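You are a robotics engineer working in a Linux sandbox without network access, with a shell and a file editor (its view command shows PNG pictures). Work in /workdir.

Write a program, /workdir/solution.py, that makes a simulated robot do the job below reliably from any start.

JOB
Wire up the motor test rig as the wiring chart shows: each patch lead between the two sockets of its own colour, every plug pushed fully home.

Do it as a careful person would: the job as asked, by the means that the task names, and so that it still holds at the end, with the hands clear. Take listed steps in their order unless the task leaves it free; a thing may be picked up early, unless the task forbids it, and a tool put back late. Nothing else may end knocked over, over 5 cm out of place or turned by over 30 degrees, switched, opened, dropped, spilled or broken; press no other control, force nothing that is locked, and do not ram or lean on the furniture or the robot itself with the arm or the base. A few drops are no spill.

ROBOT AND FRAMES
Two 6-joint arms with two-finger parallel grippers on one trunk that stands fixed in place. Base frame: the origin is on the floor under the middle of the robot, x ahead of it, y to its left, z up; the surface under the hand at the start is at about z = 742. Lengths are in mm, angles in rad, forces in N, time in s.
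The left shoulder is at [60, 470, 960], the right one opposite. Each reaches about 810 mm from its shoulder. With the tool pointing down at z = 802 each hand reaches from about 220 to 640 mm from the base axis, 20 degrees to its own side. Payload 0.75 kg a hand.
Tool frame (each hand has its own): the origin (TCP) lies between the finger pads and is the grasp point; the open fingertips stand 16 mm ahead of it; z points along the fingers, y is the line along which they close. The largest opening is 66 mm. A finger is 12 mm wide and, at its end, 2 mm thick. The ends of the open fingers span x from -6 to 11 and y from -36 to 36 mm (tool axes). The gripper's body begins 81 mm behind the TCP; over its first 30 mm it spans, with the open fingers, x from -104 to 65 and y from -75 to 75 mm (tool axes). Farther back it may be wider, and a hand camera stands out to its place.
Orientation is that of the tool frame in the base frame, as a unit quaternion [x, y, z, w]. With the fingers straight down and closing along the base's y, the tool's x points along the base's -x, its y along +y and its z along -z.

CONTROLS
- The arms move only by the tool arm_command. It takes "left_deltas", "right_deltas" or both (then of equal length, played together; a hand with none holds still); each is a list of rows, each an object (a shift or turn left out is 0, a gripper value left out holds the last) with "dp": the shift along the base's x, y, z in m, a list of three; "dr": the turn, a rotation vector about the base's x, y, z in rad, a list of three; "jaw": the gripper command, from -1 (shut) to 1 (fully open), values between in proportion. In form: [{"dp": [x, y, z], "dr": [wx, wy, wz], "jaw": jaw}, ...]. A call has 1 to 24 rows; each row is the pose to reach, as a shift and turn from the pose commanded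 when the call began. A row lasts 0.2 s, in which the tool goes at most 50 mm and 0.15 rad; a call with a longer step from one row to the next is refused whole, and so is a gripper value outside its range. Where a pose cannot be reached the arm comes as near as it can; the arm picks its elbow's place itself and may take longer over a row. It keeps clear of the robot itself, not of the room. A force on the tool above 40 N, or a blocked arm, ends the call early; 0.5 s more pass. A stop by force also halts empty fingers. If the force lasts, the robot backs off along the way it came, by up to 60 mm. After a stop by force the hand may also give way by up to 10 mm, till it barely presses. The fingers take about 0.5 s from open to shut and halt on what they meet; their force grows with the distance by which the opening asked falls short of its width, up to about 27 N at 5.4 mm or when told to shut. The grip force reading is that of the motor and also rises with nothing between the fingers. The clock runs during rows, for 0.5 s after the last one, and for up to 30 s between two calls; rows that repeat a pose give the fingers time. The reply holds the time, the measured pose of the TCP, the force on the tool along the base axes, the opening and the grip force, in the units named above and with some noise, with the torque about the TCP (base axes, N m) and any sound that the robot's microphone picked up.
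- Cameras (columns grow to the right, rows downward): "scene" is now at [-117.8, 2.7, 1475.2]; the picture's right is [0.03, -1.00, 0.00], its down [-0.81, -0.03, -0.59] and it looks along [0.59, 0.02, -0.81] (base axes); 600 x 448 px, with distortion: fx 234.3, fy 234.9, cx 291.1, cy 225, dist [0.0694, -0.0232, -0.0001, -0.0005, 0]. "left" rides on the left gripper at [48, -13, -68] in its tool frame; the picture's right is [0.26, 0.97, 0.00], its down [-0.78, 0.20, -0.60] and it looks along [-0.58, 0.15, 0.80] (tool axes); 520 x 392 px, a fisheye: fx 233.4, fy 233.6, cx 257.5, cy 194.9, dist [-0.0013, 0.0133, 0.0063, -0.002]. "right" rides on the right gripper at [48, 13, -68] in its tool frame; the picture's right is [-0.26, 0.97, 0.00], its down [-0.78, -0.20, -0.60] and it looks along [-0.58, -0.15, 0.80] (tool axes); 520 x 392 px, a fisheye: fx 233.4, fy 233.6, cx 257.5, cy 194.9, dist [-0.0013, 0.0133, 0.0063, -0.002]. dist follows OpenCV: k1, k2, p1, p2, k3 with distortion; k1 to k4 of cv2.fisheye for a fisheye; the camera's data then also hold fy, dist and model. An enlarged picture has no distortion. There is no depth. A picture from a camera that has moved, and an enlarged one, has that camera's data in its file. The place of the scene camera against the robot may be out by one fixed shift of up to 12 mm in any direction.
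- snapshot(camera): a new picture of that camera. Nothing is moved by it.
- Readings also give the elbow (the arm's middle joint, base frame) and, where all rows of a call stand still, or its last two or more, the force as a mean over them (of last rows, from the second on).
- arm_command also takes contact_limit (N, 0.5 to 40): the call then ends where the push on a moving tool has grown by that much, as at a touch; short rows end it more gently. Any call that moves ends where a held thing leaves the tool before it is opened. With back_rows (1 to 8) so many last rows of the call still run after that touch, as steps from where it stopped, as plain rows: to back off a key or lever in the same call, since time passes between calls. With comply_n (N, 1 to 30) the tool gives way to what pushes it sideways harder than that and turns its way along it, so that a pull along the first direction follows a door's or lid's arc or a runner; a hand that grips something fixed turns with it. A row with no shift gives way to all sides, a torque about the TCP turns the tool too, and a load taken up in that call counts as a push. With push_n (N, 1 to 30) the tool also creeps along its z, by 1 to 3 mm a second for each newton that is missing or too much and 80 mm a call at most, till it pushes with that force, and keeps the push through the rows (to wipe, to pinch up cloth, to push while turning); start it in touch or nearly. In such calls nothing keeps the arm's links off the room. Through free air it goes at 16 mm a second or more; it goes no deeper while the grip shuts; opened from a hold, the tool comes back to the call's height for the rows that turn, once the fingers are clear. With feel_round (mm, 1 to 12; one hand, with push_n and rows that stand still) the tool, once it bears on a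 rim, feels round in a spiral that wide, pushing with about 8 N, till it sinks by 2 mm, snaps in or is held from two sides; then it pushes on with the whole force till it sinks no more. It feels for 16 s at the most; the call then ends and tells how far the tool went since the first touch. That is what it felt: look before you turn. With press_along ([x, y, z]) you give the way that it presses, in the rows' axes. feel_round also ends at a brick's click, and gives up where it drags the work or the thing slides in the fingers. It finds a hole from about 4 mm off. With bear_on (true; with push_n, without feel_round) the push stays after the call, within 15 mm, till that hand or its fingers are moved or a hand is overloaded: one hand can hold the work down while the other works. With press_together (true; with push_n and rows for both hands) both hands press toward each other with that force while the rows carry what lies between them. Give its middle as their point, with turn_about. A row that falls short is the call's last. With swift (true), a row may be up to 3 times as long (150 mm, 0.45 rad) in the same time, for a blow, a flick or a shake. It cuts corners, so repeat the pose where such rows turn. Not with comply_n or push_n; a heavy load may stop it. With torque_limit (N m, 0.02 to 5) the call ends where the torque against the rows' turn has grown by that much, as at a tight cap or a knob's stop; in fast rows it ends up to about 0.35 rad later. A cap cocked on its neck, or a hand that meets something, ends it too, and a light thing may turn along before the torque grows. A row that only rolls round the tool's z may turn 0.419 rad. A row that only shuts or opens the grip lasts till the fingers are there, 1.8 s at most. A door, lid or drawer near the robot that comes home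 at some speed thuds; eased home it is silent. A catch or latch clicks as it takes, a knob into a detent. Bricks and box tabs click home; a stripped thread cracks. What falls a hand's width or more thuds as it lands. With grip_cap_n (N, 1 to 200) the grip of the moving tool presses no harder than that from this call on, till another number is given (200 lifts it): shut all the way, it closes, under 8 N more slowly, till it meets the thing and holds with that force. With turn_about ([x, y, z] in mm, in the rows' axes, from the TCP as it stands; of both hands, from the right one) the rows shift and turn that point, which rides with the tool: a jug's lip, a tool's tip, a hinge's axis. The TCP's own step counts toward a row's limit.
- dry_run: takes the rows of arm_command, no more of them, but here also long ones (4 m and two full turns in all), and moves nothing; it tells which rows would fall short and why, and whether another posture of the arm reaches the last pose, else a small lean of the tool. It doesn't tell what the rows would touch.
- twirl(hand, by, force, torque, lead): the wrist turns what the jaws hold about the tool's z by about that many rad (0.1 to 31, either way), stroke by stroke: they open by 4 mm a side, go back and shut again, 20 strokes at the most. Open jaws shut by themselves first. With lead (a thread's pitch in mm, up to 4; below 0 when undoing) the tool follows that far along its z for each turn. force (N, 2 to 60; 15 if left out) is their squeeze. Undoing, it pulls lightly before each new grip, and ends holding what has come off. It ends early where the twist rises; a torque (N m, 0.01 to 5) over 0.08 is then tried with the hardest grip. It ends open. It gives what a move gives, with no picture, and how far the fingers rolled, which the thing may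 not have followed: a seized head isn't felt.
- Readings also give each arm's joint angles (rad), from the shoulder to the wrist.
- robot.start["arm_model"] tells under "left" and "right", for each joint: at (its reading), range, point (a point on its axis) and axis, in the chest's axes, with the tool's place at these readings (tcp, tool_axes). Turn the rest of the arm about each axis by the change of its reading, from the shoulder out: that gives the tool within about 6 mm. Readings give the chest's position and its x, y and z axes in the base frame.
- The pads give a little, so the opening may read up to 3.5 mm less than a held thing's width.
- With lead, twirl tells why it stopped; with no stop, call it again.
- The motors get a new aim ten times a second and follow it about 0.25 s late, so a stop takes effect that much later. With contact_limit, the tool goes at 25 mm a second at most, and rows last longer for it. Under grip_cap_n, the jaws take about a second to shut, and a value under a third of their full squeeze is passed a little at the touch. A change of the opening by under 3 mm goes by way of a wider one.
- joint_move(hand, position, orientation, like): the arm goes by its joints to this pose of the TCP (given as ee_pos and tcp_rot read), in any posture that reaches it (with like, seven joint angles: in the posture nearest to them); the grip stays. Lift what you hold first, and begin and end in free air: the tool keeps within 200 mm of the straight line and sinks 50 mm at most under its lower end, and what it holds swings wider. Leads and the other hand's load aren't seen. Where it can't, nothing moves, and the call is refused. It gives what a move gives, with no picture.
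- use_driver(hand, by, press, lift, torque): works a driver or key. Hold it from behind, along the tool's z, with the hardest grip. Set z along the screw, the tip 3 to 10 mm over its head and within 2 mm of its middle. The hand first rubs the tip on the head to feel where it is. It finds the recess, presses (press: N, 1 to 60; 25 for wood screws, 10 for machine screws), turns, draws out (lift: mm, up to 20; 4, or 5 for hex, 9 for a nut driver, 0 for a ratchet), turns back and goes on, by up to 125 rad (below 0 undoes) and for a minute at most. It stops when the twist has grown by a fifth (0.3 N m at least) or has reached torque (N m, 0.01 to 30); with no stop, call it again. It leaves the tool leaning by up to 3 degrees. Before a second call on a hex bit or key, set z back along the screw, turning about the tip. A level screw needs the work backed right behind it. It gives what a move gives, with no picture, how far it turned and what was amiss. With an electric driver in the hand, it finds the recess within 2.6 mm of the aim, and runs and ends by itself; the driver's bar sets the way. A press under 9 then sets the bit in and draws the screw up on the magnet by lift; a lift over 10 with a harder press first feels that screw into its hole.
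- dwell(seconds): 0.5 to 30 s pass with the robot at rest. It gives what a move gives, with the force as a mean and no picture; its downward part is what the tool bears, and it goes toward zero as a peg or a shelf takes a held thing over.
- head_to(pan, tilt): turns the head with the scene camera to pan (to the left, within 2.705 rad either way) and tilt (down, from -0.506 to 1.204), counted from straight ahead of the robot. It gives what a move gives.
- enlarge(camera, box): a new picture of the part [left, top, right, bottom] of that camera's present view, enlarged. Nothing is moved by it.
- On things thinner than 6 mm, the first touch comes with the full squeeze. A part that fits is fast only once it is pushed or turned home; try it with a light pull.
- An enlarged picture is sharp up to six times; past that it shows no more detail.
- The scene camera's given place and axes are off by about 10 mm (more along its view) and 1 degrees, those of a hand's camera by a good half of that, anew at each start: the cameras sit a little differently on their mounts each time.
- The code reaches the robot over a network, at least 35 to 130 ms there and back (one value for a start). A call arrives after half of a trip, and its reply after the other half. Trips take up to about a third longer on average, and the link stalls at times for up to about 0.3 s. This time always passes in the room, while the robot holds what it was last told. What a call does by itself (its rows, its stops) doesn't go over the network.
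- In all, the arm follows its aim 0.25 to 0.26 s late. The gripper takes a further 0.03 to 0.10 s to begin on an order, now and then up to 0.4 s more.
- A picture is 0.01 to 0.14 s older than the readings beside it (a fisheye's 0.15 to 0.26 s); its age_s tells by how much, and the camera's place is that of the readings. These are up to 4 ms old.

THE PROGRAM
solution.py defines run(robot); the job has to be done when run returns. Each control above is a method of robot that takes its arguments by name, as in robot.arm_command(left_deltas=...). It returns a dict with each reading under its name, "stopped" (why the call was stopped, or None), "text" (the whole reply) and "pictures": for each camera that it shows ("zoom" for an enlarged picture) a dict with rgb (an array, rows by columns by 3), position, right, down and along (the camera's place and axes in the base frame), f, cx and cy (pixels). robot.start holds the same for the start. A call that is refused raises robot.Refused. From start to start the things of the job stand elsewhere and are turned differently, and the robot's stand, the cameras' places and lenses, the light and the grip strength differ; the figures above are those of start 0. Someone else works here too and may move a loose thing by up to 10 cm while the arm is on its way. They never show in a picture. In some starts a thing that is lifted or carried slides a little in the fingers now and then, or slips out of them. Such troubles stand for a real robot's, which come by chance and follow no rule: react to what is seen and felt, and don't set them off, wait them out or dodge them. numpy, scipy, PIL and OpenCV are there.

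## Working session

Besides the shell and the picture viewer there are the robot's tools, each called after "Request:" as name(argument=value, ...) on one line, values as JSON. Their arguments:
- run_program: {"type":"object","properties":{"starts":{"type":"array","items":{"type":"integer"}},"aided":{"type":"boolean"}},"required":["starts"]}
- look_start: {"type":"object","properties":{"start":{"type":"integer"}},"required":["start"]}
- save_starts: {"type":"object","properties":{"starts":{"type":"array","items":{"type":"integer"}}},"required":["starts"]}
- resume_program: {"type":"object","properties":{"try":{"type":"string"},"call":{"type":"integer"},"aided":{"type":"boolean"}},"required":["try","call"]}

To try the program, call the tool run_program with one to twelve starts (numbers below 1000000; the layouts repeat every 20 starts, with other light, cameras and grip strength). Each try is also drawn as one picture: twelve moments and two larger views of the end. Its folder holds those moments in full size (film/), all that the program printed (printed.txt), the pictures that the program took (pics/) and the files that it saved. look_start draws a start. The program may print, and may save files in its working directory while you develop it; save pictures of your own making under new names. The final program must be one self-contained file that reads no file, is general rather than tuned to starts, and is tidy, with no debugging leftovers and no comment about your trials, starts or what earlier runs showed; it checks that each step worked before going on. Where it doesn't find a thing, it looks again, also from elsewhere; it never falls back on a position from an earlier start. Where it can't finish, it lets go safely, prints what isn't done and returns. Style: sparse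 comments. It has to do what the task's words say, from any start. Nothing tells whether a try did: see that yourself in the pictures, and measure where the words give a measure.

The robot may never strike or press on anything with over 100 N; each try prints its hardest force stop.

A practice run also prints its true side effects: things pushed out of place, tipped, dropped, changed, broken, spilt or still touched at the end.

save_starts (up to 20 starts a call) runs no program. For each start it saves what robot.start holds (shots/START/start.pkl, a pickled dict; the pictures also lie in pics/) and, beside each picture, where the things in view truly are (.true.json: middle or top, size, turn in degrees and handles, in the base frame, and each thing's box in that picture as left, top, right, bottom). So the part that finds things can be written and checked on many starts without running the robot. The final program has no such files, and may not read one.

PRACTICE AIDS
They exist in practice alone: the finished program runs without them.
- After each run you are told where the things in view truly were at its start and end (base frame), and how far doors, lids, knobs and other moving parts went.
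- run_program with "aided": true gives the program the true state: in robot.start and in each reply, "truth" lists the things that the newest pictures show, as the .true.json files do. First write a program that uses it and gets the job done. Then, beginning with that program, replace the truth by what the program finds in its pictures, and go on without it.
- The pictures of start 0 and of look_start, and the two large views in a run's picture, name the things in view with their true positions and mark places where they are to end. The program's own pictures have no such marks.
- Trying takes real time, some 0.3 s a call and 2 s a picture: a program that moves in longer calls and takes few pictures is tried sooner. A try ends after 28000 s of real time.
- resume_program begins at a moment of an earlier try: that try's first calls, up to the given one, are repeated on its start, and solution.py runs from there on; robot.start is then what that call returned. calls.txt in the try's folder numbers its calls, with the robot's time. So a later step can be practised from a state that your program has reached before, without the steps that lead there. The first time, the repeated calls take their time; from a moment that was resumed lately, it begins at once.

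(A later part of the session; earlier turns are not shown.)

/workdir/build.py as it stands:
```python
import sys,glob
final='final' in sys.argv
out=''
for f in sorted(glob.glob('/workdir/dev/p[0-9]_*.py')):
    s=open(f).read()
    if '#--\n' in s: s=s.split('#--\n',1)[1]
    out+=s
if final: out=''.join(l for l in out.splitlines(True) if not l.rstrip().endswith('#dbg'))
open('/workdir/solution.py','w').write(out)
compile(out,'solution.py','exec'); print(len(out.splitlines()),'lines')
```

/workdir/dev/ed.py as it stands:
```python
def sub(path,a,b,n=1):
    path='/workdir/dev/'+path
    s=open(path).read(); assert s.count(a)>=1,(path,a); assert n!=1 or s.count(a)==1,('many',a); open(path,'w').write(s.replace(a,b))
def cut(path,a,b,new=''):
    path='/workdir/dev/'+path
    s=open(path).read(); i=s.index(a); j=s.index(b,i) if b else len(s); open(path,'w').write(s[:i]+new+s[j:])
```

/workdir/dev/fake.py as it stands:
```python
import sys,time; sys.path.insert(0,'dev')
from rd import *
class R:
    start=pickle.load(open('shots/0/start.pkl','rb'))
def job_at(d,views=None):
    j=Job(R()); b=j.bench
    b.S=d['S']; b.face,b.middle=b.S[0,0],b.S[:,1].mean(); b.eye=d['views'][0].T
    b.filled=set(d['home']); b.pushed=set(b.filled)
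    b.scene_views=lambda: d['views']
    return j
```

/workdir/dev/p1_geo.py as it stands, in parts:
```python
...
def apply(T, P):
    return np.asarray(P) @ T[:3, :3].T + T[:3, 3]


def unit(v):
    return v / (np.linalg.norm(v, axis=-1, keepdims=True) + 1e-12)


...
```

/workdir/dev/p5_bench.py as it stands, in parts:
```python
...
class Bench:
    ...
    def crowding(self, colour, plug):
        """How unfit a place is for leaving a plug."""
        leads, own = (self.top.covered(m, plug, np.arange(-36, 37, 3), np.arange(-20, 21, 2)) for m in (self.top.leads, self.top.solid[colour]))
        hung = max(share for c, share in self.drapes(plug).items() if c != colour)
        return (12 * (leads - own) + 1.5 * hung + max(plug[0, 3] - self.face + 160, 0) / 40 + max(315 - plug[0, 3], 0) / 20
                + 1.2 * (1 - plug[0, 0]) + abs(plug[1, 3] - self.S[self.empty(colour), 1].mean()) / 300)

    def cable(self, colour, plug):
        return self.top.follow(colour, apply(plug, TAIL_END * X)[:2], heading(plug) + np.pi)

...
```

```bash
cd /workdir; cat dev/p5_bench.py
```

```text
from p4_hand import *
#--


def hand_points(gap):
    """Points on the outside of the fingers and the gripper's body, in the tool frame."""
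    fingers = [finger(gap, side, length)[4:] for length in np.r_[0:45:3, 45:97:8] for side in (1, -1)]
    return np.concatenate(fingers + [list(product(np.linspace(-104, 65, 7), np.linspace(-75, 75, 5), (-81, -111)))])


def sockets_of(colour):
    return [k for k, (c, _) in enumerate(SOCKETS) if c == colour]


class Bench:
    """What is known of the rig and the leads."""

    def __init__(self, robot):
        self.robot, self.lens = robot, View(robot.start['pictures']['scene'])
        self.filled, self.pushed = set(), set()  # sockets with a plug; those where it was pushed home
        self.stands = defaultdict(list)  # for each socket: how far its plug has seemed to stand out
        self.missed = []  # colour and place of each plug that wasn't taken up

    def scene_views(self):
        views = [enlarge(self.robot, 'scene', self.lens, self.eye, [[x, y + d, z] for x, z in ((230, TABLE), (580, 820)) for d in (-200, 200)])
                 for y in self.middle + np.array([330, 0, -330])]
        for v in views:
            v.T = self.eye
        return views

    def survey(self):
        for pan, tilt in ((0, 0.92), (0.2, 0.8), (-0.2, 0.8), (0, 1.05)):
            self.robot.head_to(pan=pan, tilt=tilt)
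            self.eye, self.middle = View(self.robot.snapshot(camera='scene')['pictures']['scene']).told, 0
            rig = find_rig(self.scene_views())
            if rig:
                self.S, self.eye = rig
                self.face, self.middle = self.S[0, 0], self.S[:, 1].mean()
                log('rig', self.S[0])  #dbg
                return True
        return False

    def empty(self, colour):
        return [k for k in sockets_of(colour) if k not in self.filled]

    def anchors(self, colour):
        """Where this lead's cable leaves its seated plugs."""
        return [self.S[k] + (TAIL_END - BARREL_END) * X for k in sockets_of(colour) if k in self.filled]

    def look(self):
        self.top = TopView(self.scene_views(), (200, self.middle - 520), (640, self.middle + 520))
        for k in range(len(SOCKETS)):
            self.check_socket(k)
        self.loose = {colour: self.find_plugs(colour, self.top) for colour in COLOURS}
        log('stands', ' '.join('%d:%.1f' % (k, s[-1]) for k, s in self.stands.items() if s), 'proud', self.proud())  #dbg
        note('look', views=self.top.views, loose=self.loose, S=self.S, home=set(self.filled), stands=dict(self.stands))  #dbg

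    def check_socket(self, k):
        socket, view = self.S[k], self.top.best_view(self.S[k])
        disc = socket + [(DISC_R + 1) * rot(X * a)[:, 1] for a in np.arange(0, 6.3, 0.4)]
        fit = min((fit_plug(view, SOCKETS[k][0], frame(p=socket - (BARREL_END + out) * X), [3, 0.5, 0.05, 0.002, 0.02], self.top.mat,
                            [(disc, False)], (2, 1.2, 0.8)) for out in (0, 4, 8)), key=lambda f: f.misfit)
        if fit.share > 0.55:
            if k not in self.filled: log('FOUND IN', k, fit.share)  #dbg
            self.filled.add(k)
            out = standing_out(view, socket)
            if out is not None:
                self.stands[k].append(out)
        elif fit.share < 0.3 and k in self.filled and find_socket(view, socket, 2) is not None:
            log('CAME OUT', k, fit.share)  #dbg
            self.filled.remove(k)
            self.pushed.discard(k)
            self.stands[k] = []

    def note_push(self, k):
        self.pushed.add(k)
        self.stands[k] = []

    def proud(self, limit=1):
        """The filled sockets whose plugs may stand out by more than the limit, or have crept out by half of it."""
        def out(stands):
            return stands and max(stands[-1], 1.8 * (stands[-1] - np.median(stands[:3]))) > limit
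        return [k for k in sorted(self.filled) if k not in self.pushed or out(self.stands[k])]

    def misses(self, colour, plug):
        return sum(c == colour and np.linalg.norm(place - plug[:3, 3]) < 12 for c, place in self.missed)

    def find_plugs(self, colour, top):
        wanted, found = len(self.empty(colour)), []
        free = (top.P[..., 0] < self.face - 4) | (np.abs(top.P[..., 1] - self.middle) > 335)
        for score, pose in top.plugs(colour, free) if wanted else []:
            fit = fit_plug(top.best_view(pose[:3, 3]), colour, pose, [3, 2, 0.3, 0.02, 0.15], top.mat)
            if score + fit.share > 1.3:
                found.append((score + fit.share - 0.15 * self.misses(colour, fit.pose), fit.pose))
        found.sort(key=lambda f: -f[0])
        if len(found) < wanted or wanted and found[wanted - 1][0] < 1.7: log('look', colour, wanted, np.array([f[0] for f in found]))  #dbg
        return [pose for _, pose in found[:wanted]]

    def clear(self, tool, gap, margin, own=None):
        """Whether the hand keeps off the rig, what stands on it and the seated plugs."""
        P = apply(tool, hand_points(gap))
        height = np.interp(P[:, 0] - self.face, [-margin - 0.01, -margin, 25, 100, 110], [-99, 76, 95, 95, 400])
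        height += 45 * (P[:, 0] > self.face + 55) * (np.abs(P[:, 1] - self.S[-4:, 1].mean()) < 45)
        hit = (np.abs(P[:, 1] - self.middle) < 330) & (P[:, 2] < TABLE + height)
        for k in self.filled - {own}:
            d = P - self.S[k]
            hit |= (d[:, 0] > -43) & (np.hypot(d[:, 1], np.maximum(d[:, 2], 0)) < BARREL_R + 1.5) & (d[:, 2] > -12)
        return not hit.any()

    def clutter(self, colour, plug):
        """How much of each other colour lies where the fingers would close on a plug."""
        return {c: 8 * self.top.covered(m, plug, np.arange(-12, 11, 2), np.arange(-12, 13)) for c, m in self.top.solid.items() if c != colour}

    def overhung(self, colour, plug):
        return sum(share for c, share in self.clutter(colour, plug).items() if self.anchors(c)) > 0.3

    def drapes(self, plug):
        """For each lead, how surely it will hang over this place once both its plugs are in."""
        a, b = self.S[[sockets_of(c) for c in COLOURS], 1].T
        width = (a - b) / 2 * (1 - (max(self.face - plug[0, 3], 0) / 180) ** 2)
        return dict(zip(COLOURS, sigmoid((width + 18 - np.abs(plug[1, 3] - (a + b) / 2)) / 6)))

    def crowding(self, colour, plug):
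        """How unfit a place is for leaving a plug."""
        leads, own = (self.top.covered(m, plug, np.arange(-36, 37, 3), np.arange(-20, 21, 2)) for m in (self.top.leads, self.top.solid[colour]))
        hung = max(share for c, share in self.drapes(plug).items() if c != colour)
        return (12 * (leads - own) + 1.5 * hung + max(plug[0, 3] - self.face + 160, 0) / 40 + max(315 - plug[0, 3], 0) / 20
                + 1.2 * (1 - plug[0, 0]) + abs(plug[1, 3] - self.S[self.empty(colour), 1].mean()) / 300)

    def cable(self, colour, plug):
        return self.top.follow(colour, apply(plug, TAIL_END * X)[:2], heading(plug) + np.pi)

    def under(self, colour):
        """For each other colour, over how many steps it lies across this loose lead."""
        path = [T[:2, 3] for plug in self.loose[colour] for T in self.cable(colour, plug)[:42]]
        return {c: (self.top.read(m, np.array([path])) > 0.6).sum() if path else 0 for c, m in self.top.solid.items()}

    def order(self, late):
        """The leads still to do, in the order in which they get least in each other's way."""
        todo = [c for c in COLOURS if self.empty(c)]
        before = np.zeros((len(todo), len(todo)))
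        for i, a in enumerate(todo):
            crowds, under = [self.clutter(a, plug) for plug in self.loose[a]], self.under(a)
            for j, b in enumerate(todo):
                if a != b:
                    covers = sum(self.drapes(p)[a] * max(p[0, 3] - self.face + 190, 0) / 120 for p in self.loose[b])
                    before[i, j] = (covers + sum(2 * crowd[b] for crowd in crowds) + min(under[b], 1.5)
                                    + 4 * (a in late) + 2 * (len(self.empty(a)) > len(self.empty(b))) + 0.01 * (j < i))
        best = {(): (0, [])}
        for size in range(1, len(todo) + 1):
            for group in combinations(range(len(todo)), size):
                rests = [(i, tuple(j for j in group if j != i)) for i in group]
                best[group] = min((before[i, list(rest)].sum() + best[rest][0], [i] + best[rest][1]) for i, rest in rests)
        return [todo[i] for i in best[tuple(range(len(todo)))][1]]

    def trace(self, colour):
        """Follows a lead toward a loose end from its seated plug, or else from where it shows best.
        Returns points of it with their distance from that end."""
        for tail in self.anchors(colour):
            ray = tail - self.eye[:3, 3]
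            path = self.top.follow(colour, (tail + ray * (LYING_Z - tail[2]) / ray[2])[:2], np.pi)
            return [(pose, CABLE + 20 - 4 * n) for n, pose in enumerate(path)]
        core = cv2.blur(self.top.solid[colour], (3, 3)) * (self.top.P[..., 0] < self.face - 10)
        start = self.top.P.reshape(-1, 3)[core.argmax(), :2]
        path = max((self.top.follow(colour, start, yaw) for yaw in np.arange(0, 6.3, 0.8)), key=len)
        return [(pose, 4 * (len(path) - n)) for n, pose in enumerate(path)]

    def guess_plug(self, colour):
        """Where a loose plug that doesn't show may lie: beyond the last that is seen of its cable."""
        for pose, length in self.trace(colour)[-1:]:
            return pose @ frame(p=min(length - TAIL_END, 60) * X)
        return lying(self.face - 120, self.S[sockets_of(colour), 1].mean(), 0)

    def handholds(self, colour, plug):
        """Points by which a loose plug's cable can be taken, as (cost, pose, distance from the plug)."""
        points = [(pose, 4 * n) for n, pose in enumerate(self.cable(colour, plug), 1)]
        if self.anchors(colour) or not self.loose[colour]:
            points += self.trace(colour)
        for pose, length in points[::2]:
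            if 12 < length < 180 and self.top.covered(self.top.member[colour], pose, np.arange(-8, 9, 2), np.arange(-1, 2)) > 0.45:
                near, far = (self.top.covered(self.top.leads, pose, np.arange(-n, n + 1, 2), np.r_[-n:-3, 4:n + 1]) for n in (11, 22))
                yield 15 * (near + far) + abs(length - 90) / 100 + 1.5 * self.misses(colour, pose), pose, length

    def pulls(self, colour, plug):
        """Ways to draw a plug into the open by its cable, as (cost, grip, pull, where the plug comes to lie)."""
        others = self.top.leads - self.top.solid[colour]
        for cost, pose, length in self.handholds(colour, plug):
            grip = pose[:3, 3]
            for far, angle in product((40, 70, 100, 130), np.arange(0, 2 * np.pi, np.pi / 8)):
                path = lying(*grip[:2], angle)
                end = apply(path, far * X)
                slack = all(np.linalg.norm(end - a) < CABLE - length - 25 for a in self.anchors(colour))
                if slack and 225 < end[0] < self.face - 60 and abs(end[1] - self.middle) < 380 and path[:3, 0] @ unit(plug[:3, 3] - grip) < 0.1:
                    rest = dragged(plug, grip, end - grip)
                    swept = self.top.covered(others, path, np.arange(0, far + 10, 2), np.arange(-14, 15, 2)) * far / 4
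                    yield cost + swept + self.crowding(colour, rest), pose, end - grip, rest
```

```bash
cd /workdir; cat dev/p6_job.py
```

```text
from p5_bench import *
#--

OPEN, LET_GO = 21.0, 17.0
CARRY_Z = TABLE + 83
PIN = PIN_END - BARREL_END
TILTS = {30: 0, 22: 0.3, 38: 0.4, 15: 0.6, 45: 1, 8: 1.2}  # leans of the hand, with their costs
SEARCH = [(-0.3, 0.7), (-0.3, 0.7), (0.7, 0.3), (-1.3, 1.2), (0.4, 1.8), (-0.6, -0.6), (1.4, -0.4), (-1.9, 0)]  # outward, upward
Way = namedtuple('Way', 'cost arm tilt plug k')


def box_round(pose, low, high):
    return apply(pose, list(product(*zip(low, high))))


def grasp_pose(plug, tilt):
    """The tool's pose with the fingertips on both sides of a plug's barrel, as low as its underside."""
    R = attitude(heading(plug), tilt)
    return frame(R, plug[:3, 3] - 5.5 * rot(Z * heading(plug))[:, 0] - BARREL_R * Z - R @ [6, 0, 16])


def backed(tool, distance):
    return tool @ frame(p=-distance * Z)


def raised(tool, height):
    return shifted(tool, max(height - tool[2, 3], 0) * Z)


def holds_plug(arm):
    return 8.5 < arm.gap < 11.5


class Job:
    def __init__(self, robot):
        self.arms = [Arm(robot, 'left'), Arm(robot, 'right')]
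        self.bench = Bench(robot)
        self.fails, self.stuck, self.moves, self.pushes = (Counter() for _ in range(4))

    def park(self):
        for arm in self.arms:
            rest = frame(attitude(0, 30), (330, 480 * arm.side, 950))
            for _ in range(3):
                if np.linalg.norm(difference(arm.pose, rest)[:3]) < 40:
                    break
                arm.move(*[raised(arm.pose, 860)] * int(arm.pose[2, 3] < 850), rest, gap=OPEN, rest=0)
                arm.unwind()

    def see_sockets(self, arm, view, reach):
        S, hidden = self.bench.S, [corners for corners, _ in arm.fingers(view, 48)]
        found = {k: find_socket(view, S[k], reach, hidden) for k in range(len(S)) if unit(S[k] - view.T[:3, 3])[0] > 0.55}
        return {k: p for k, p in found.items() if p is not None}

    def calibrate(self, arm):
        """Learns where the hand's camera sits, then how the arm's readings depart from the sockets that it sees."""
        side, S, face = arm.side, self.bench.S, self.bench.face
        for y in (260, 200, 140, 80, 320):
            arm.move(frame(attitude(0, 6), (340, y * side, 880)), gap=OPEN)
            view = arm.zoom(apply(arm.pose, fingertips(OPEN)), 55)
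            note('tips', view=view, hand=arm.hand, gap=arm.gap)  #dbg
            if arm.see_tips(view, 14) and arm.see_tips(arm.place(view, arm.q), 2):
                break
        log(arm.hand, 'mount', arm.x[21:24], y)  #dbg
        end = S[0 if side > 0 else -1, 1] * side
        stations = [(-100, min(end - 50, 250), 870, -0.2, 45), (-130, 50, 860, 0.3, 45), (-70, 20, 840, -0.3, 38),
                    (-60, end / 2, 840, -0.35, 35), (-60, end - 30, 840, 0.3, 30)]
        views = []
        for x, y, z, yaw, most in stations:
            poses = [frame(attitude(yaw * side, tilt), (face + x, y * side, z)) for tilt in range(most, 5, -4)]
            arm.move(poses[np.argmin([arm.strain(pose) + 0.3 * i for i, pose in enumerate(poses)])], gap=66, rest=3)
            view = arm.snapshot()
            found = match_row([view], face, view.T[1, 3], 260, 4, 4) if len(arm.postures) < 2 else self.see_sockets(arm, view, 8)
            log(arm.hand, 'station', len(found), np.mean([found[k] - S[k] for k in found], 0) if found else '', arm.q)  #dbg
            note('station', view=view, hand=arm.hand)  #dbg
            arm.saw(view, found.values(), S[list(found)])
            arm.learn()
            views.append(view)
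        arm.postures, arm.sights = [], []
        for view in views:
            found = self.see_sockets(arm, arm.place(view, view.q), 3)
            arm.saw(view, found.values(), S[list(found)])
        arm.learn()
        e = np.linalg.norm(arm.fit.fun[:-27].reshape(-1, 3), axis=1); x = arm.x  #dbg
        log(arm.hand, len(e), 'res %.1f %.1f' % (np.median(e), e.max()), 'b', x[:3], 'dq', np.degrees(x[3:9]), 'fl', np.degrees(x[10:14]), 'm', x[21:24], np.degrees(x[24:]))  #dbg
        self.park()
        return bool(arm.tips) and len(arm.postures) > 2

    def reach_cost(self, arm, plug, tilt):
        tool = grasp_pose(plug, tilt)
        cost = TILTS[tilt] + max(arm.strain(tool), arm.strain(backed(tool, 50)))
        return cost if cost < np.inf and self.bench.clear(tool, OPEN, 6) else np.inf

    def takes(self, plug):
        """The arms and leans that reach something lying at this pose, with their costs."""
        options = [(self.reach_cost(arm, plug, tilt), arm, tilt) for arm in self.arms for tilt in TILTS]
        return sorted((o for o in options if o[0] < np.inf), key=lambda o: o[0])

    def seat_cost(self, arm, k, tool, spare=False):
        leeway, margin = (0, 3.5) if spare else (0.05, 1)
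        cost = max(arm.strain(tool, leeway), arm.strain(shifted(tool, -48 * X), leeway))
        return cost if cost < np.inf and self.bench.clear(tool, LET_GO, margin, k) else np.inf

    def seat_pose(self, arm, k, held, spare=False):
        """The cheapest turn of a held plug about its pin that lets the arm seat it, as (cost, the plug's pose)."""
        seats = {roll: frame(rot(-X * np.radians(roll) * arm.side), self.bench.S[k] - BARREL_END * X) for roll in (0, 8, -8, 15, -15, 22)}
        return min(((abs(roll) / 16 + self.seat_cost(arm, k, seat @ inverse(held), spare), seat) for roll, seat in seats.items()),
                   key=lambda o: o[0])

    def ways(self, colour, plug, k):
        """Ways to take a plug to a socket, the cheapest first. Those that need a stop on the table cost 10 more."""
        return sorted((Way(cost + min(self.seat_pose(arm, k, inverse(grasp_pose(plug, tilt)) @ plug, True)[0], 10), arm, tilt, plug, k)
                       for cost, arm, tilt in self.takes(plug)), key=lambda w: w.cost)

    def best_way(self, colour):
        bench, options = self.bench, []
        for plug, k in product(bench.loose[colour], bench.empty(colour)):
            socket, misses = bench.S[k], bench.misses(colour, plug)
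            cost = 2 * sum(bench.clutter(colour, plug).values()) + 1.5 * misses + np.linalg.norm(socket - plug[:3, 3]) / 400
            for other in (p[:3, 3] for p in bench.loose[colour] if p is not plug):
                # Better not to pass over the lead's other plug, to twist the lead or to drag that plug along.
                cost += 0.7 * ((socket[1] - plug[1, 3]) * (other[1] - plug[1, 3]) > 0)
                cost += 0.5 * ((k == sockets_of(colour)[0]) != (plug[1, 3] > other[1]))
                cost += max(np.linalg.norm(socket - other) - 0.8 * CABLE, 0) / 60
            options += [w._replace(cost=w.cost + cost + misses % 2 * (w.tilt > 20)) for w in self.ways(colour, plug, k)]
        return min(options, key=lambda w: w.cost, default=None)

    def locate(self, arm, view, colour, plug):
        """Finds a plug in a hand picture; it may lie raised on other leads."""
        fits, ray = [], self.bench.eye[:3, 3] - plug[:3, 3]
        for height in (0, 8, 16, 26):
            fits.append(fit_plug(view, colour, shifted(plug, ray * height / ray[2]), [4, 4, 2, 0.15 if height else 0.04, 0.08],
                                 arm.mat, arm.fingers(view), (5, 3, 1.5, 0.8)))
            if fits[-1].share > 0.8:
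                break
        pose, share, _ = min(fits, key=lambda f: f.misfit)
        ray, height = view.T[:3, 3] - pose[:3, 3], pose[2, 3] - LYING_Z
        log('hover', colour, 'share %.2f' % share, 'h %.1f' % height, 'shift', pose[:3, 3] - plug[:3, 3], np.degrees(rotvec(pose[:3, :3] @ plug[:3, :3].T)), 'q', arm.q)  #dbg
        note('hover', view=view, hand=arm.hand, colour=colour, plug=plug, seen=pose, gap=arm.gap)  #dbg
        if share < 0.5:
            return None
        return lying(*(pose[:3, 3] - ray * height / ray[2])[:2], heading(pose)) if height < 3.5 else pose

    def aim_fingers(self, view, colour, plug, mat):
        """Where the fingers have the most room, as (what is still in their way, shift along the plug, room left and right)."""
        along, across = np.arange(-17, 14), np.arange(-15, 15.1, 0.5)
        uv = view.project(apply(plug, grid(-3 * Z, X, along, Y, across)))
        things = strange(view.at(uv)[0], mat, colour, depth_in(uv, view.project(np.concatenate(plug_bodies(plug)))) > -0.008 * view.f[0])
        options = []
        for shift, left, right in product((0, -2.5, -5), (5, 3, 1.5), (5, 3, 1.5)):
            patch = things[np.abs(along - shift + 2) < 9][:, (across < BARREL_R + left + 2) & (across > -BARREL_R - right - 2)]
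            options.append((patch.sum() / 2 - shift + 6 / left + 6 / right, shift, left, right))
        log('  room', np.array(min(options)))  #dbg
        return min(options)

    def hover(self, arm, grasp):
        above = backed(grasp, 50)
        return arm.move(raised(above, 850), above, gap=OPEN, rest=2)

    def descend(self, arm, grasp, gap, tolerance):
        arm.move(backed(grasp, 15), gap=gap)
        arm.settle(backed(grasp, 15), [2.5, tolerance, 4])
        down = arm.move(backed(grasp, 3), shifted(grasp, -2 * Z), speed=0.3, touch=True)
        high = arm.pose[2, 3] - grasp[2, 3]
        if down and high > 1.5:
            arm.move(shifted(grasp, -(2 + high) * Z), speed=0.3, touch=True)
        log('down miss', arm.pose[:3, 3] - grasp[:3, 3], 'tip z %.1f' % (apply(arm.pose, [6, 0, 16])[2] - TABLE), arm.force)  #dbg
        return down and arm.move(arm.pose, touch=True, rest=0)

    def let_go(self, arm, gap):
        arm.grip(gap)
        arm.move(backed(arm.pose, 45), rest=0)

    def pick(self, arm, colour, plug, tilt):
        """Takes hold of a loose plug. Returns its pose in the tool frame, or None."""
        if not self.hover(arm, grasp_pose(plug, tilt)):
            return None
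        view = arm.zoom(np.r_[box_round(plug, (-50, -25, 0), (35, 25, 15)), apply(arm.pose, fingertips(OPEN))], 15)
        arm.mat = mat_colour(view.rgb)
        plug = self.locate(arm, view, colour, plug)
        if plug is None:
            return None
        blocked, shift, left, right = self.aim_fingers(view, colour, plug, arm.mat)
        if blocked > 45 and self.fails[colour] < 7:
            log('covered')  #dbg
            self.stuck[colour] += 1
            return None
        gap, grasp = 2 * BARREL_R + left + right, grasp_pose(plug @ frame(p=(shift, (left - right) / 2, 0)), tilt)
        if self.bench.clear(grasp, gap, 2) and self.descend(arm, grasp, gap, 0.6 + 0.3 * min(left, right)):
            arm.grip(0)
            log('shut', arm.gap, arm.pose[:3, 3] - grasp[:3, 3], arm.force)  #dbg
            held = inverse(frame(grasp[:3, :3], [*arm.pose[:2, 3], grasp[2, 3]])) @ plug
            held[1, 3] = 0
            held = self.draw_out(arm, colour, held) if holds_plug(arm) else None
            if held is not None:
                return held
        self.let_go(arm, gap)
        return None

    def draw_out(self, arm, colour, held):
        """Draws the held plug out from under other leads. Returns how it lies in the fingers; None if a lead came along."""
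        out = shifted(arm.pose, 28 * unit(arm.pose[:3, 0] * [1, 1, 0]) + 4 * Z)
        out[0, 3] = min(out[0, 3], self.bench.face - 85)
        if not (arm.move(out, rest=0, touch=True) and holds_plug(arm)):
            return None
        view, held = self.in_hand(arm, colour, held)
        share = overlaid(view, colour, view.tool @ held, arm.mat, arm.fingers(view))
        log('overlaid %.2f' % share)  #dbg
        if share > 0.08 and self.fails[colour] < 9:
            log('trapped')  #dbg
            self.stuck[colour] += 1
            return None
        return held

    def carry(self, arm, goal):
        return arm.move(raised(arm.pose, CARRY_Z), raised(goal, CARRY_Z), goal, rest=2) and holds_plug(arm)

    def in_hand(self, arm, colour, held, also=np.zeros((0, 3))):
        """Takes a picture of the held plug and of other points. Returns it, and how the plug lies in the fingers."""
        view = arm.zoom(np.r_[box_round(arm.pose @ held, (-34, -7, -7), (30, 7, 7)), also], 8)
        fits, mat = [], arm.mat * (0.55 if colour == 'white' else 1)
        for x, z, pitch in ((0, 0, 0), (5, 0, 0), (-5, 0, 0), (0, 0, 0.2), (0, 0, -0.2), (0, -4, 0), (0, 4, 0), (0, 0, 0.4), (0, 0, -0.4), (-10, 0, 0)):
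            guess = view.tool @ held @ frame(rot(Y * pitch), (x, 0, z))
            fits.append(fit_plug(view, colour, guess, [2.5, 0.3, 1.5, 0.08, 0.008], mat, arm.fingers(view)))
            if fits[-1].share > 0.85:
                break
        pose, share, _ = min(fits, key=lambda f: f.misfit)
        seen = inverse(view.tool) @ pose
        log('held' if len(also) else 'drawn', 'share %.2f' % share, (inverse(held) @ seen)[:3, 3], np.degrees(rotvec((inverse(held) @ seen)[:3, :3])), 'q', arm.q)  #dbg
        note('held' if len(also) else 'drawn', view=view, hand=arm.hand, colour=colour, held=held, seen=pose, gap=arm.gap, mat=arm.mat)  #dbg
        return view, seen if share > 0.5 else held

    def push_home(self, arm, home, tip):
        """Pushes harder as long as the pin goes on into the socket, till it snaps home. Returns its depth."""
        def depth():
            return PIN + (apply(arm.pose, tip) - apply(home, tip))[0]

        def press(force, beyond, rest):
            goal = shifted(home, max(min(depth() + beyond - PIN, 0), depth() - PIN) * X)
            free = arm.move(goal, load=force * np.r_[X, np.cross(home[:3, :3] @ tip, X)], touch=True, rest=rest)
            log('  press', force, '0', PIN * X + apply(arm.pose, tip) - apply(home, tip), np.degrees(difference(arm.pose, home)[3:]), arm.force, 'SNAP' * arm.snapped)  #dbg
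            return free
        arm.snapped = False
        for force, least in ((11, min(depth() + 2.5, 7)), (16, 8), (21, 8), (26, 8)):
            if not (press(force, 2, 3) and least < depth() < PIN + 2.5 and holds_plug(arm)) or arm.snapped:
                break
        press(2, 0, 1)
        return depth()

    def enter(self, arm, home, tip):
        """Brings the pin to the mouth of the socket, slowly enough for the joints to follow evenly."""
        def at(depth):
            return shifted(home, (depth - PIN) * X)
        if not (arm.move(at(-26), at(-12), speed=0.25) and arm.move(at(-4.5), speed=0.2)):
            return False
        log('entry', apply(arm.pose, tip) - apply(at(0), tip))  #dbg
        return arm.move(at(-1.5), at(3), speed=0.3, touch=True)

    def plug_in(self, arm, k, held):
        """Carries the held plug to its socket and pushes it in. Returns whether it is in."""
        bench, colour, socket = self.bench, SOCKETS[k][0], self.bench.S[k]
        for attempt, (dy, dz) in enumerate(SEARCH):
            cost, seat = self.seat_pose(arm, k, held)
            if cost == np.inf:
                log('no seat')  #dbg
                return False
            # Stand back and a little aside, so that the camera sees both the plug and the socket.
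            look = shifted(seat, -48 * X) @ inverse(held) @ frame(p=0.9 * (arm.mount[1, 3] + arm.x[22]) * Y)
            if not (arm.move(look, rest=2) and holds_plug(arm) if attempt else self.carry(arm, look)):
                log('lost', arm.gap)  #dbg
                return False
            before = held
            view, held = self.in_hand(arm, colour, held, box_round(frame(p=socket), (0, -14, -14), (0, 14, 14)))
            found = find_socket(view, bench.S[k], 6, [corners for corners, _ in arm.fingers(view, 48)] + plug_bodies(view.tool @ held), 0.62)
            log('socket', None if found is None else found - bench.S[k], np.array(DBG['sock']))  #dbg
            note('socket', found=found, socket=bench.S[k])  #dbg
            if found is not None:
                socket = found
                arm.saw(view, [found], [bench.S[k]])
            if np.linalg.norm(difference(held, before)[3:]) > 0.15 or self.seat_cost(arm, k, seat @ inverse(held)) == np.inf:
                continue
            home, tip = shifted(seat, socket - bench.S[k] + [0, dy * arm.side, dz]) @ inverse(held), apply(held, PIN_END * X)
            entered = self.enter(arm, home, tip)
            first = apply(arm.pose, tip) - socket  #dbg
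            depth = self.push_home(arm, home, tip) if entered else 0
            note('entry', trace=[first, apply(arm.pose, tip) - socket], tool=arm.pose, held=held, socket=socket, q=arm.q, k=k, off=(dy * arm.side, dz), hand=arm.hand, snapped=arm.snapped, found=found)  #dbg
            if depth > 7 and not arm.snapped and holds_plug(arm):
                # It may have slid in the fingers instead of going in.
                held = self.in_hand(arm, colour, held)[1]
                depth = (apply(arm.pose @ held, PIN_END * X) - socket)[0]
            if arm.snapped or depth > 7:
                self.let_go(arm, LET_GO)
                bench.filled.add(k)
                if arm.snapped:
                    bench.note_push(k)
                return True
            arm.move(shifted(home, -(PIN + 14) * X), speed=0.5, touch=True, rest=0)
            if not (entered and holds_plug(arm)):
                log('lost at entry', arm.gap)  #dbg
                break
        return False

    def put_down(self, arm, k, tilt):
        """Lays the held plug in a free place from which it can be taken to its socket."""
        bench, colour = self.bench, SOCKETS[k][0]
        spots = [lying(x, y, yaw) for x, y, yaw in product((330, 365, 400), bench.middle + np.arange(-360, 361, 20), (0, 0.7, -0.7))]
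        spots = [s for s in spots if all(np.linalg.norm(apply(s, TAIL_END * X) - a) < 0.8 * CABLE for a in bench.anchors(colour))]
        spots.sort(key=lambda s: bench.crowding(colour, s))
        spots = [s for s in spots if self.reach_cost(arm, s, tilt) < np.inf]
        spot = next((s for s in spots[:40] if self.ways(colour, s, k)[0].cost < 10), spots[0] if spots else None)
        log('put down', None if spot is None else (spot[:2, 3], heading(spot)))  #dbg
        if spot is not None:
            self.carry(arm, shifted(grasp_pose(spot, tilt), 15 * Z))
        if holds_plug(arm):
            arm.move(shifted(arm.pose, (TABLE + 1 - apply(arm.pose, [6, 0, 16])[2]) * Z), speed=0.4, touch=True)
        self.let_go(arm, OPEN)

    def fetch(self, way):
        arm, colour = way.arm, SOCKETS[way.k][0]
        log('== way', colour, 'cost %.1f' % way.cost, way.plug[:2, 3], '%.0f' % np.degrees(heading(way.plug)), 'to', way.k, self.bench.S[way.k, 1].round(), arm.hand, way.tilt)  #dbg
        arm.snapped = False
        held = self.pick(arm, colour, way.plug, way.tilt)
        if held is None:
            self.bench.missed.append((colour, way.plug[:3, 3]))
            return False
        done = self.plug_in(arm, way.k, held)
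        if not done and holds_plug(arm):
            self.put_down(arm, way.k, way.tilt)
            self.stuck[colour] -= way.cost > 10
        elif not done:
            self.let_go(arm, OPEN)
        arm.learn()
        return done

    def plan_tug(self, colour, plug):
        """The best pull on a plug's cable that an arm can make and that leaves the plug better placed."""
        bench, best, takes = self.bench, (np.inf, None), {}
        limit = bench.crowding(colour, plug) - 0.5 + 1.5 * (self.fails[colour] > 0)
        for cost, pose, pull, rest in sorted(bench.pulls(colour, plug), key=lambda o: o[0])[:400]:
            if cost > best[0]:
                break
            if bench.crowding(colour, rest) > limit:
                continue
            if id(pose) not in takes:
                takes[id(pose)] = [(facing, *take) for facing in (pose, pose @ frame(rot(Z * np.pi))) for take in self.takes(facing)]
            for facing, dear, arm, tilt in sorted(takes[id(pose)], key=lambda t: t[1]):
                if self.reach_cost(arm, shifted(facing, pull), tilt) < np.inf:
                    direct = any(w.cost < 10 for k in bench.empty(colour) for w in self.ways(colour, rest, k))
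                    best = min(best, (cost + dear / 2 + 2 * (not direct), (arm, facing, tilt, pull, rest)), key=lambda o: o[0])
                    break
        return best[1]

    def tug(self, colour, plug):
        """Draws a plug into the open by its cable. Returns whether there was a way to try it."""
        plan = self.plan_tug(colour, plug)
        if plan is None:
            log('no tug', colour)  #dbg
            return False
        arm, place, tilt, pull, rest = plan
        log('== tug', colour, place[:3, 3], pull, arm.hand, tilt, 'plug', plug[:2, 3], 'to', rest[:2, 3])  #dbg
        grasp = grasp_pose(place @ frame(p=3 * X), tilt)
        self.bench.missed.append((colour, place[:3, 3]))
        if self.hover(arm, grasp):
            if self.descend(arm, grasp, 16, 2):
                arm.grip(0)
                log('tug grip', arm.gap, 'tip z %.1f' % (apply(arm.pose, [6, 0, 16])[2] - TABLE))  #dbg
                for part in np.linspace(0, pull, int(np.linalg.norm(pull) / 20) + 2):
                    if not (0.6 < arm.gap < 4.5 and arm.move(shifted(grasp, part + 6 * Z), rest=0, touch=True)):
                        break
                log('tugged', arm.gap, arm.pose[:3, 3] - grasp[:3, 3], arm.force)  #dbg
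            self.let_go(arm, 16)
        return True

    def make_room(self, colour):
        """Draws back a loose plug over which this lead is going to hang. Returns whether there was one."""
        bench = self.bench
        plugs = [(c, p) for c in COLOURS for p in bench.loose[c] if c != colour and p[0, 3] > bench.face - 135 and bench.drapes(p)[colour] > 0.5]
        for other, plug in sorted(plugs, key=lambda o: o[1][0, 3]):
            self.moves[other] += 1
            if self.moves[other] < 4 and self.tug(other, plug):
                return True
        return False

    def push_again(self, k):
        """Takes hold of a plug in its socket and pushes it home."""
        bench = self.bench
        self.pushes[k] += 1
        out = (bench.stands[k] or [3])[-1]
        plug = frame(p=bench.S[k] - (BARREL_END + out) * X)
        options = [(cost + dear, arm, seat, held) for tilt, dear in TILTS.items() for held in [inverse(grasp_pose(plug, tilt)) @ plug]
                   for arm in self.arms for cost, seat in [self.seat_pose(arm, k, held)]]
        cost, arm, seat, held = min(options, key=lambda o: o[0])
        log('== again', k, out, cost, arm.hand)  #dbg
        grasp = shifted(seat @ inverse(held), -out * X)
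        if cost == np.inf or not self.hover(arm, grasp):
            return
        if self.descend(arm, shifted(grasp, 2.5 * Z), LET_GO, 1):
            arm.grip(0)
            log('shut', arm.gap, arm.pose[:3, 3] - grasp[:3, 3], arm.force)  #dbg
            if holds_plug(arm):
                self.push_home(arm, shifted(arm.pose, out * X), apply(held, PIN_END * X))
                bench.note_push(k)
        self.let_go(arm, LET_GO)

    def search(self, colour):
        """Looks for a lead's loose plugs with a hand camera, where its cable was last seen."""
        bench = self.bench
        x, y, _ = bench.guess_plug(colour)[:3, 3]
        pose = frame(attitude(0, 0), (np.clip(x - 40, 260, bench.face - 110), np.clip(y, bench.middle - 400, bench.middle + 400), 900))
        arm = min(self.arms, key=lambda a: a.strain(pose))
        if arm.strain(pose) < np.inf and arm.move(pose, gap=66, rest=2):
            found = bench.find_plugs(colour, TopView([arm.snapshot()], (x - 120, y - 120), (x + 120, y + 120)))
            log('search', colour, x, y, [p[:2, 3] for p in found])  #dbg
            bench.loose[colour] = found or bench.loose[colour]
        self.park()

    def secure(self, limit):
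        """Pushes home one of the plugs that stand out by more than the limit. Returns whether there was one."""
        proud = [k for k in self.bench.proud(limit) if self.pushes[k] < 3]
        if proud:
            self.push_again(proud[0])
        return bool(proud)

    def step(self):
        """Does the next thing that is needed. Returns False when there is none, or none that can be done."""
        bench = self.bench
        if self.secure(4):
            return True
        order = bench.order([c for c in COLOURS if self.fails[c] >= 4])
        log('order', order)  #dbg
        for colour in (c for c in order if self.fails[c] < 14):
            if self.make_room(colour):
                return True
            if not bench.loose[colour]:
                self.search(colour)
            way, plugs = self.best_way(colour), bench.loose[colour] or [bench.guess_plug(colour)]
            self.fails[colour] += 1
            plug = way.plug if way else plugs[self.fails[colour] % len(plugs)]
            buried = self.stuck[colour] > 1 or (self.fails[colour] % 4 and bench.overhung(colour, plug))
            if (way is None or buried) and self.tug(colour, plug):
                self.stuck[colour] = 0
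                return True
            if way is not None:
                self.stuck[colour] += 1
                if self.fetch(way):
                    self.fails[colour] = self.stuck[colour] = 0
                return True
        return self.secure(1) or any(self.fails[c] < 14 for c in order)

    def work(self):
        """Returns what is left undone."""
        self.park()
        if not self.bench.survey():
            return ['everything: the rig was not found']
        self.arms = [arm for arm in self.arms if self.calibrate(arm) or self.calibrate(arm)]
        self.bench.look()
        for _ in range(70):
            if not self.step():
                break
            if DBG['t'] > 2000: log('CAP'); break  #dbg
            self.park()
            self.bench.look()
        return ([f'the {c} lead is not plugged in' for c in COLOURS if self.bench.empty(c)]
                + [f'a {SOCKETS[k][0]} plug may not be fully home' for k in self.bench.proud()])


def run(robot):
    DBG['file'], DBG['log'] = open('notes.pkl', 'wb'), open('log.txt', 'w')  #dbg
    job = Job(robot)
    try:
        undone = job.work()
    except robot.Refused as refusal:
        undone = [f'the rest of the wiring: {refusal}']
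        job.park()
    print('Not done: ' + '; '.join(undone) if undone else 'All nine leads are plugged in.')
```

```bash
cd /workdir; cat dev/g4.py; python3 dev/g4.py 015_start24:30:white 015_start26:25:blue 015_start27:15:orange 015_start24:0 2>&1 | tail -30
```

```text
import sys; sys.path.insert(0,'dev')
from fake import *
DBG['log']=open('/dev/null','w')
# planned tugs: g4.py run:idx[:colour]
ims=[]
for a in sys.argv[1:]:
    run,i,*cs=a.split(':'); d=list(notes('runs/'+run,('look',)))[int(i)][2]
    j=job_at(d); b=j.bench; b.look(); mid=b.middle
    P=grid(np.array([560,mid+420,LYING_Z]),-X,np.arange(0,350,1.0),-Y,np.arange(0,800,1.0))
    im=np.clip(255*(mosaic(d['views'],P)[0]/255)**0.8,0,255).astype(np.uint8).copy()
    px=lambda p:(int(mid+420-p[1]),int(560-p[0]))
    order=b.order([]); todo=[]
    if cs:
        for c in cs: j.fails[c]=1; todo+=[(c,p) for p in b.loose[c] or [b.guess_plug(c)]]
    else:
        for n,c in enumerate(order):
            todo+=[(c,p) for p in b.loose[c] if p[0,3]>b.face-135 and any(b.drapes(p)[o]>0.5 for o in order[:n])][:1]
    for c,p in todo:
        t=time.time(); plan=j.plan_tug(c,p); t=time.time()-t
        if plan is None: print(a,c,'none %.1fs'%t); cv2.drawMarker(im,px(p[:2,3]),(255,0,255),1,20,2); continue
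        arm,pl,tilt,pull,rest=plan; print(a,c,p[:2,3].round(),arm.hand,tilt,pl[:2,3].round(),pull[:2].round(),rest[:2,3].round(),'%.1fs'%t)
        cv2.circle(im,px(pl[:2,3]),7,(255,0,255),2); cv2.line(im,px(pl[:2,3]),px(pl[:2,3]+pull[:2]),(255,0,255),2)
        cv2.arrowedLine(im,px(apply(rest,-25*X)),px(apply(rest,30*X)),(0,0,0),2); cv2.circle(im,px(p[:2,3]),10,(0,0,0),1)
    cv2.putText(im,a+' '+' '.join(c[:3] for c in order),(5,342),0,0.6,(255,255,255),1,cv2.LINE_AA); ims.append(im)
tile(ims,2)
015_start24:30:white white [481. 162.] left 30 [335. 138.] [-38.  92.] [433. 173.] 0.1s
015_start26:25:blue blue [434. -32.] right 15 [ 445. -153.] [-120.  -50.] [ 398. -106.] 0.1s
015_start27:15:orange orange [ 497. -188.] right 15 [ 427. -191.] [-92.  92.] [ 392. -139.] 0.2s
015_start24:0 red [383. 134.] left 30 [242. 138.] [-15. -37.] [365. 132.] 0.1s
015_start24:0 orange [ 453. -170.] right 30 [ 322. -150.] [-92.  92.] [ 345. -124.] 0.2s
015_start24:0 yellow [403.  12.] left 15 [294.   3.] [-65. -27.] [336.   0.] 1.1s
```

View /workdir/view/b.png

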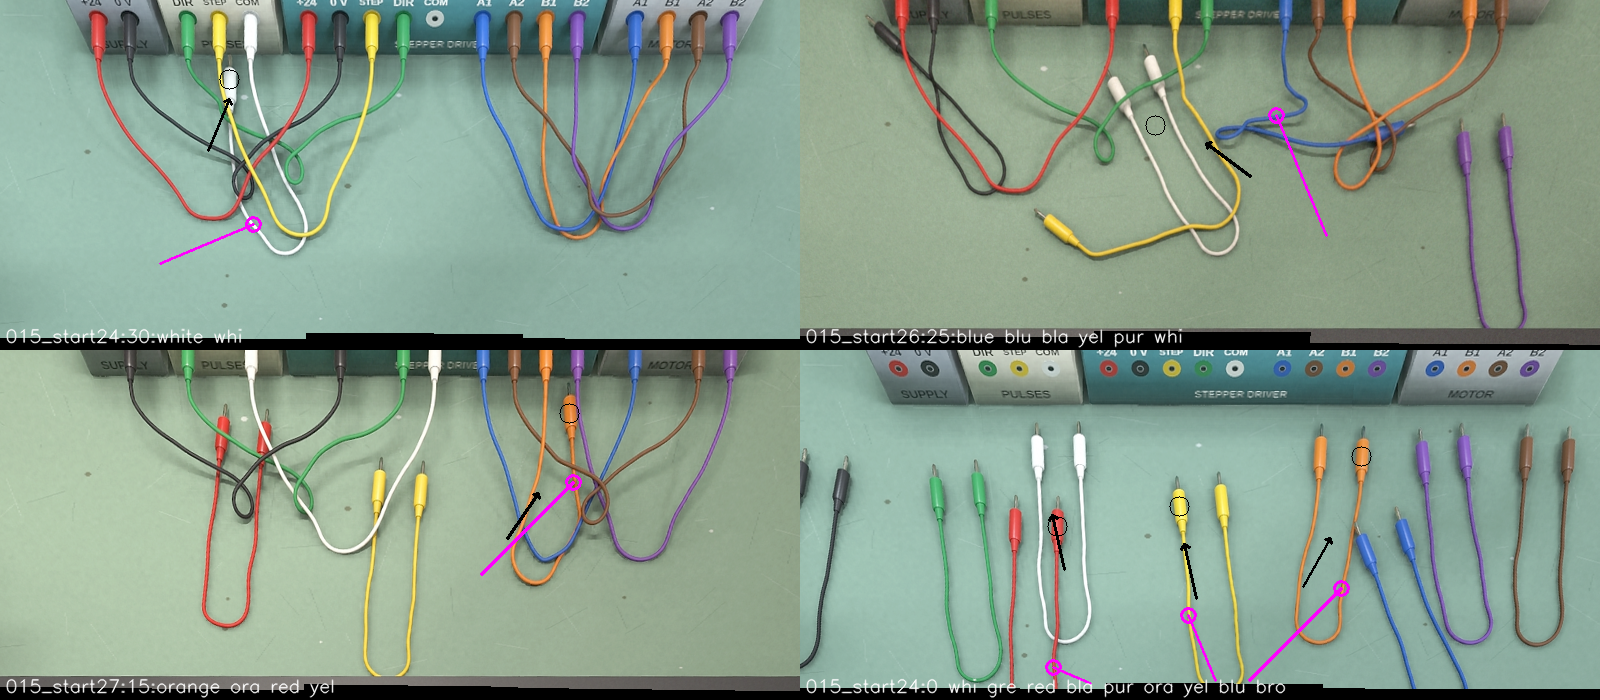

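```bash
cd /workdir; cat > /tmp/e.py <<'E'
import sys; sys.path.insert(0,'dev')
from ed import *
sub('p5_bench.py',"""        points = [(pose, 4 * n) for n, pose in enumerate(self.cable(colour, plug), 1)]
        if self.anchors""","""        points = [(pose, 4 * n) for n, pose in enumerate(self.cable(colour, plug), 1) if self.loose[colour]]
        if self.anchors""")
sub('p5_bench.py',"""                end = apply(path, far * X)
                slack =""","""                end, toward = apply(path, far * X), path[:3, 0] @ unit(plug[:3, 3] - grip)
                slack =""")
sub('p5_bench.py',"""abs(end[1] - self.middle) < 380 and path[:3, 0] @ unit(plug[:3, 3] - grip) < 0.1:""","""abs(end[1] - self.middle) < 380 and toward < 0.1:""")
sub('p5_bench.py',"""yield cost + swept + self.crowding(colour, rest), pose""","""yield cost + swept + 1 + toward + self.crowding(colour, rest), pose""")
E
python3 /tmp/e.py; python3 build.py; python3 dev/g4.py 015_start24:30:white 015_start26:25:blue 015_start27:15:orange 015_start24:0 015_start26:0 015_start22:0 2>&1 | tail -30
```

```text
1448 lines
015_start24:30:white white [481. 162.] left 30 [335. 138.] [-38.  92.] [433. 173.] 0.1s
015_start26:25:blue blue none 0.0s
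015_start27:15:orange orange [ 497. -188.] right 15 [ 427. -191.] [-92.  92.] [ 392. -139.] 0.3s
015_start24:0 red [383. 134.] left 30 [242. 138.] [-15. -37.] [365. 132.] 0.1s
015_start24:0 orange [ 453. -170.] right 30 [ 322. -150.] [-92.  92.] [ 345. -124.] 0.2s
015_start24:0 yellow [403.  12.] left 15 [294.   3.] [-65. -27.] [336.   0.] 0.8s
015_start26:0 orange [ 412. -188.] right 30 [ 271. -197.] [-37. -15.] [ 374. -193.] 0.2s
015_start26:0 yellow [440. -77.] right 15 [ 341. -122.] [-70.   0.] [377. -97.] 1.0s
015_start22:0 orange [449. -27.] right 15 [348. -42.] [-92.  38.] [356. -21.] 1.3s
015_start22:0 green [462. 336.] left 22 [384. 301.] [-130.    0.] [339. 311.] 0.3s
```

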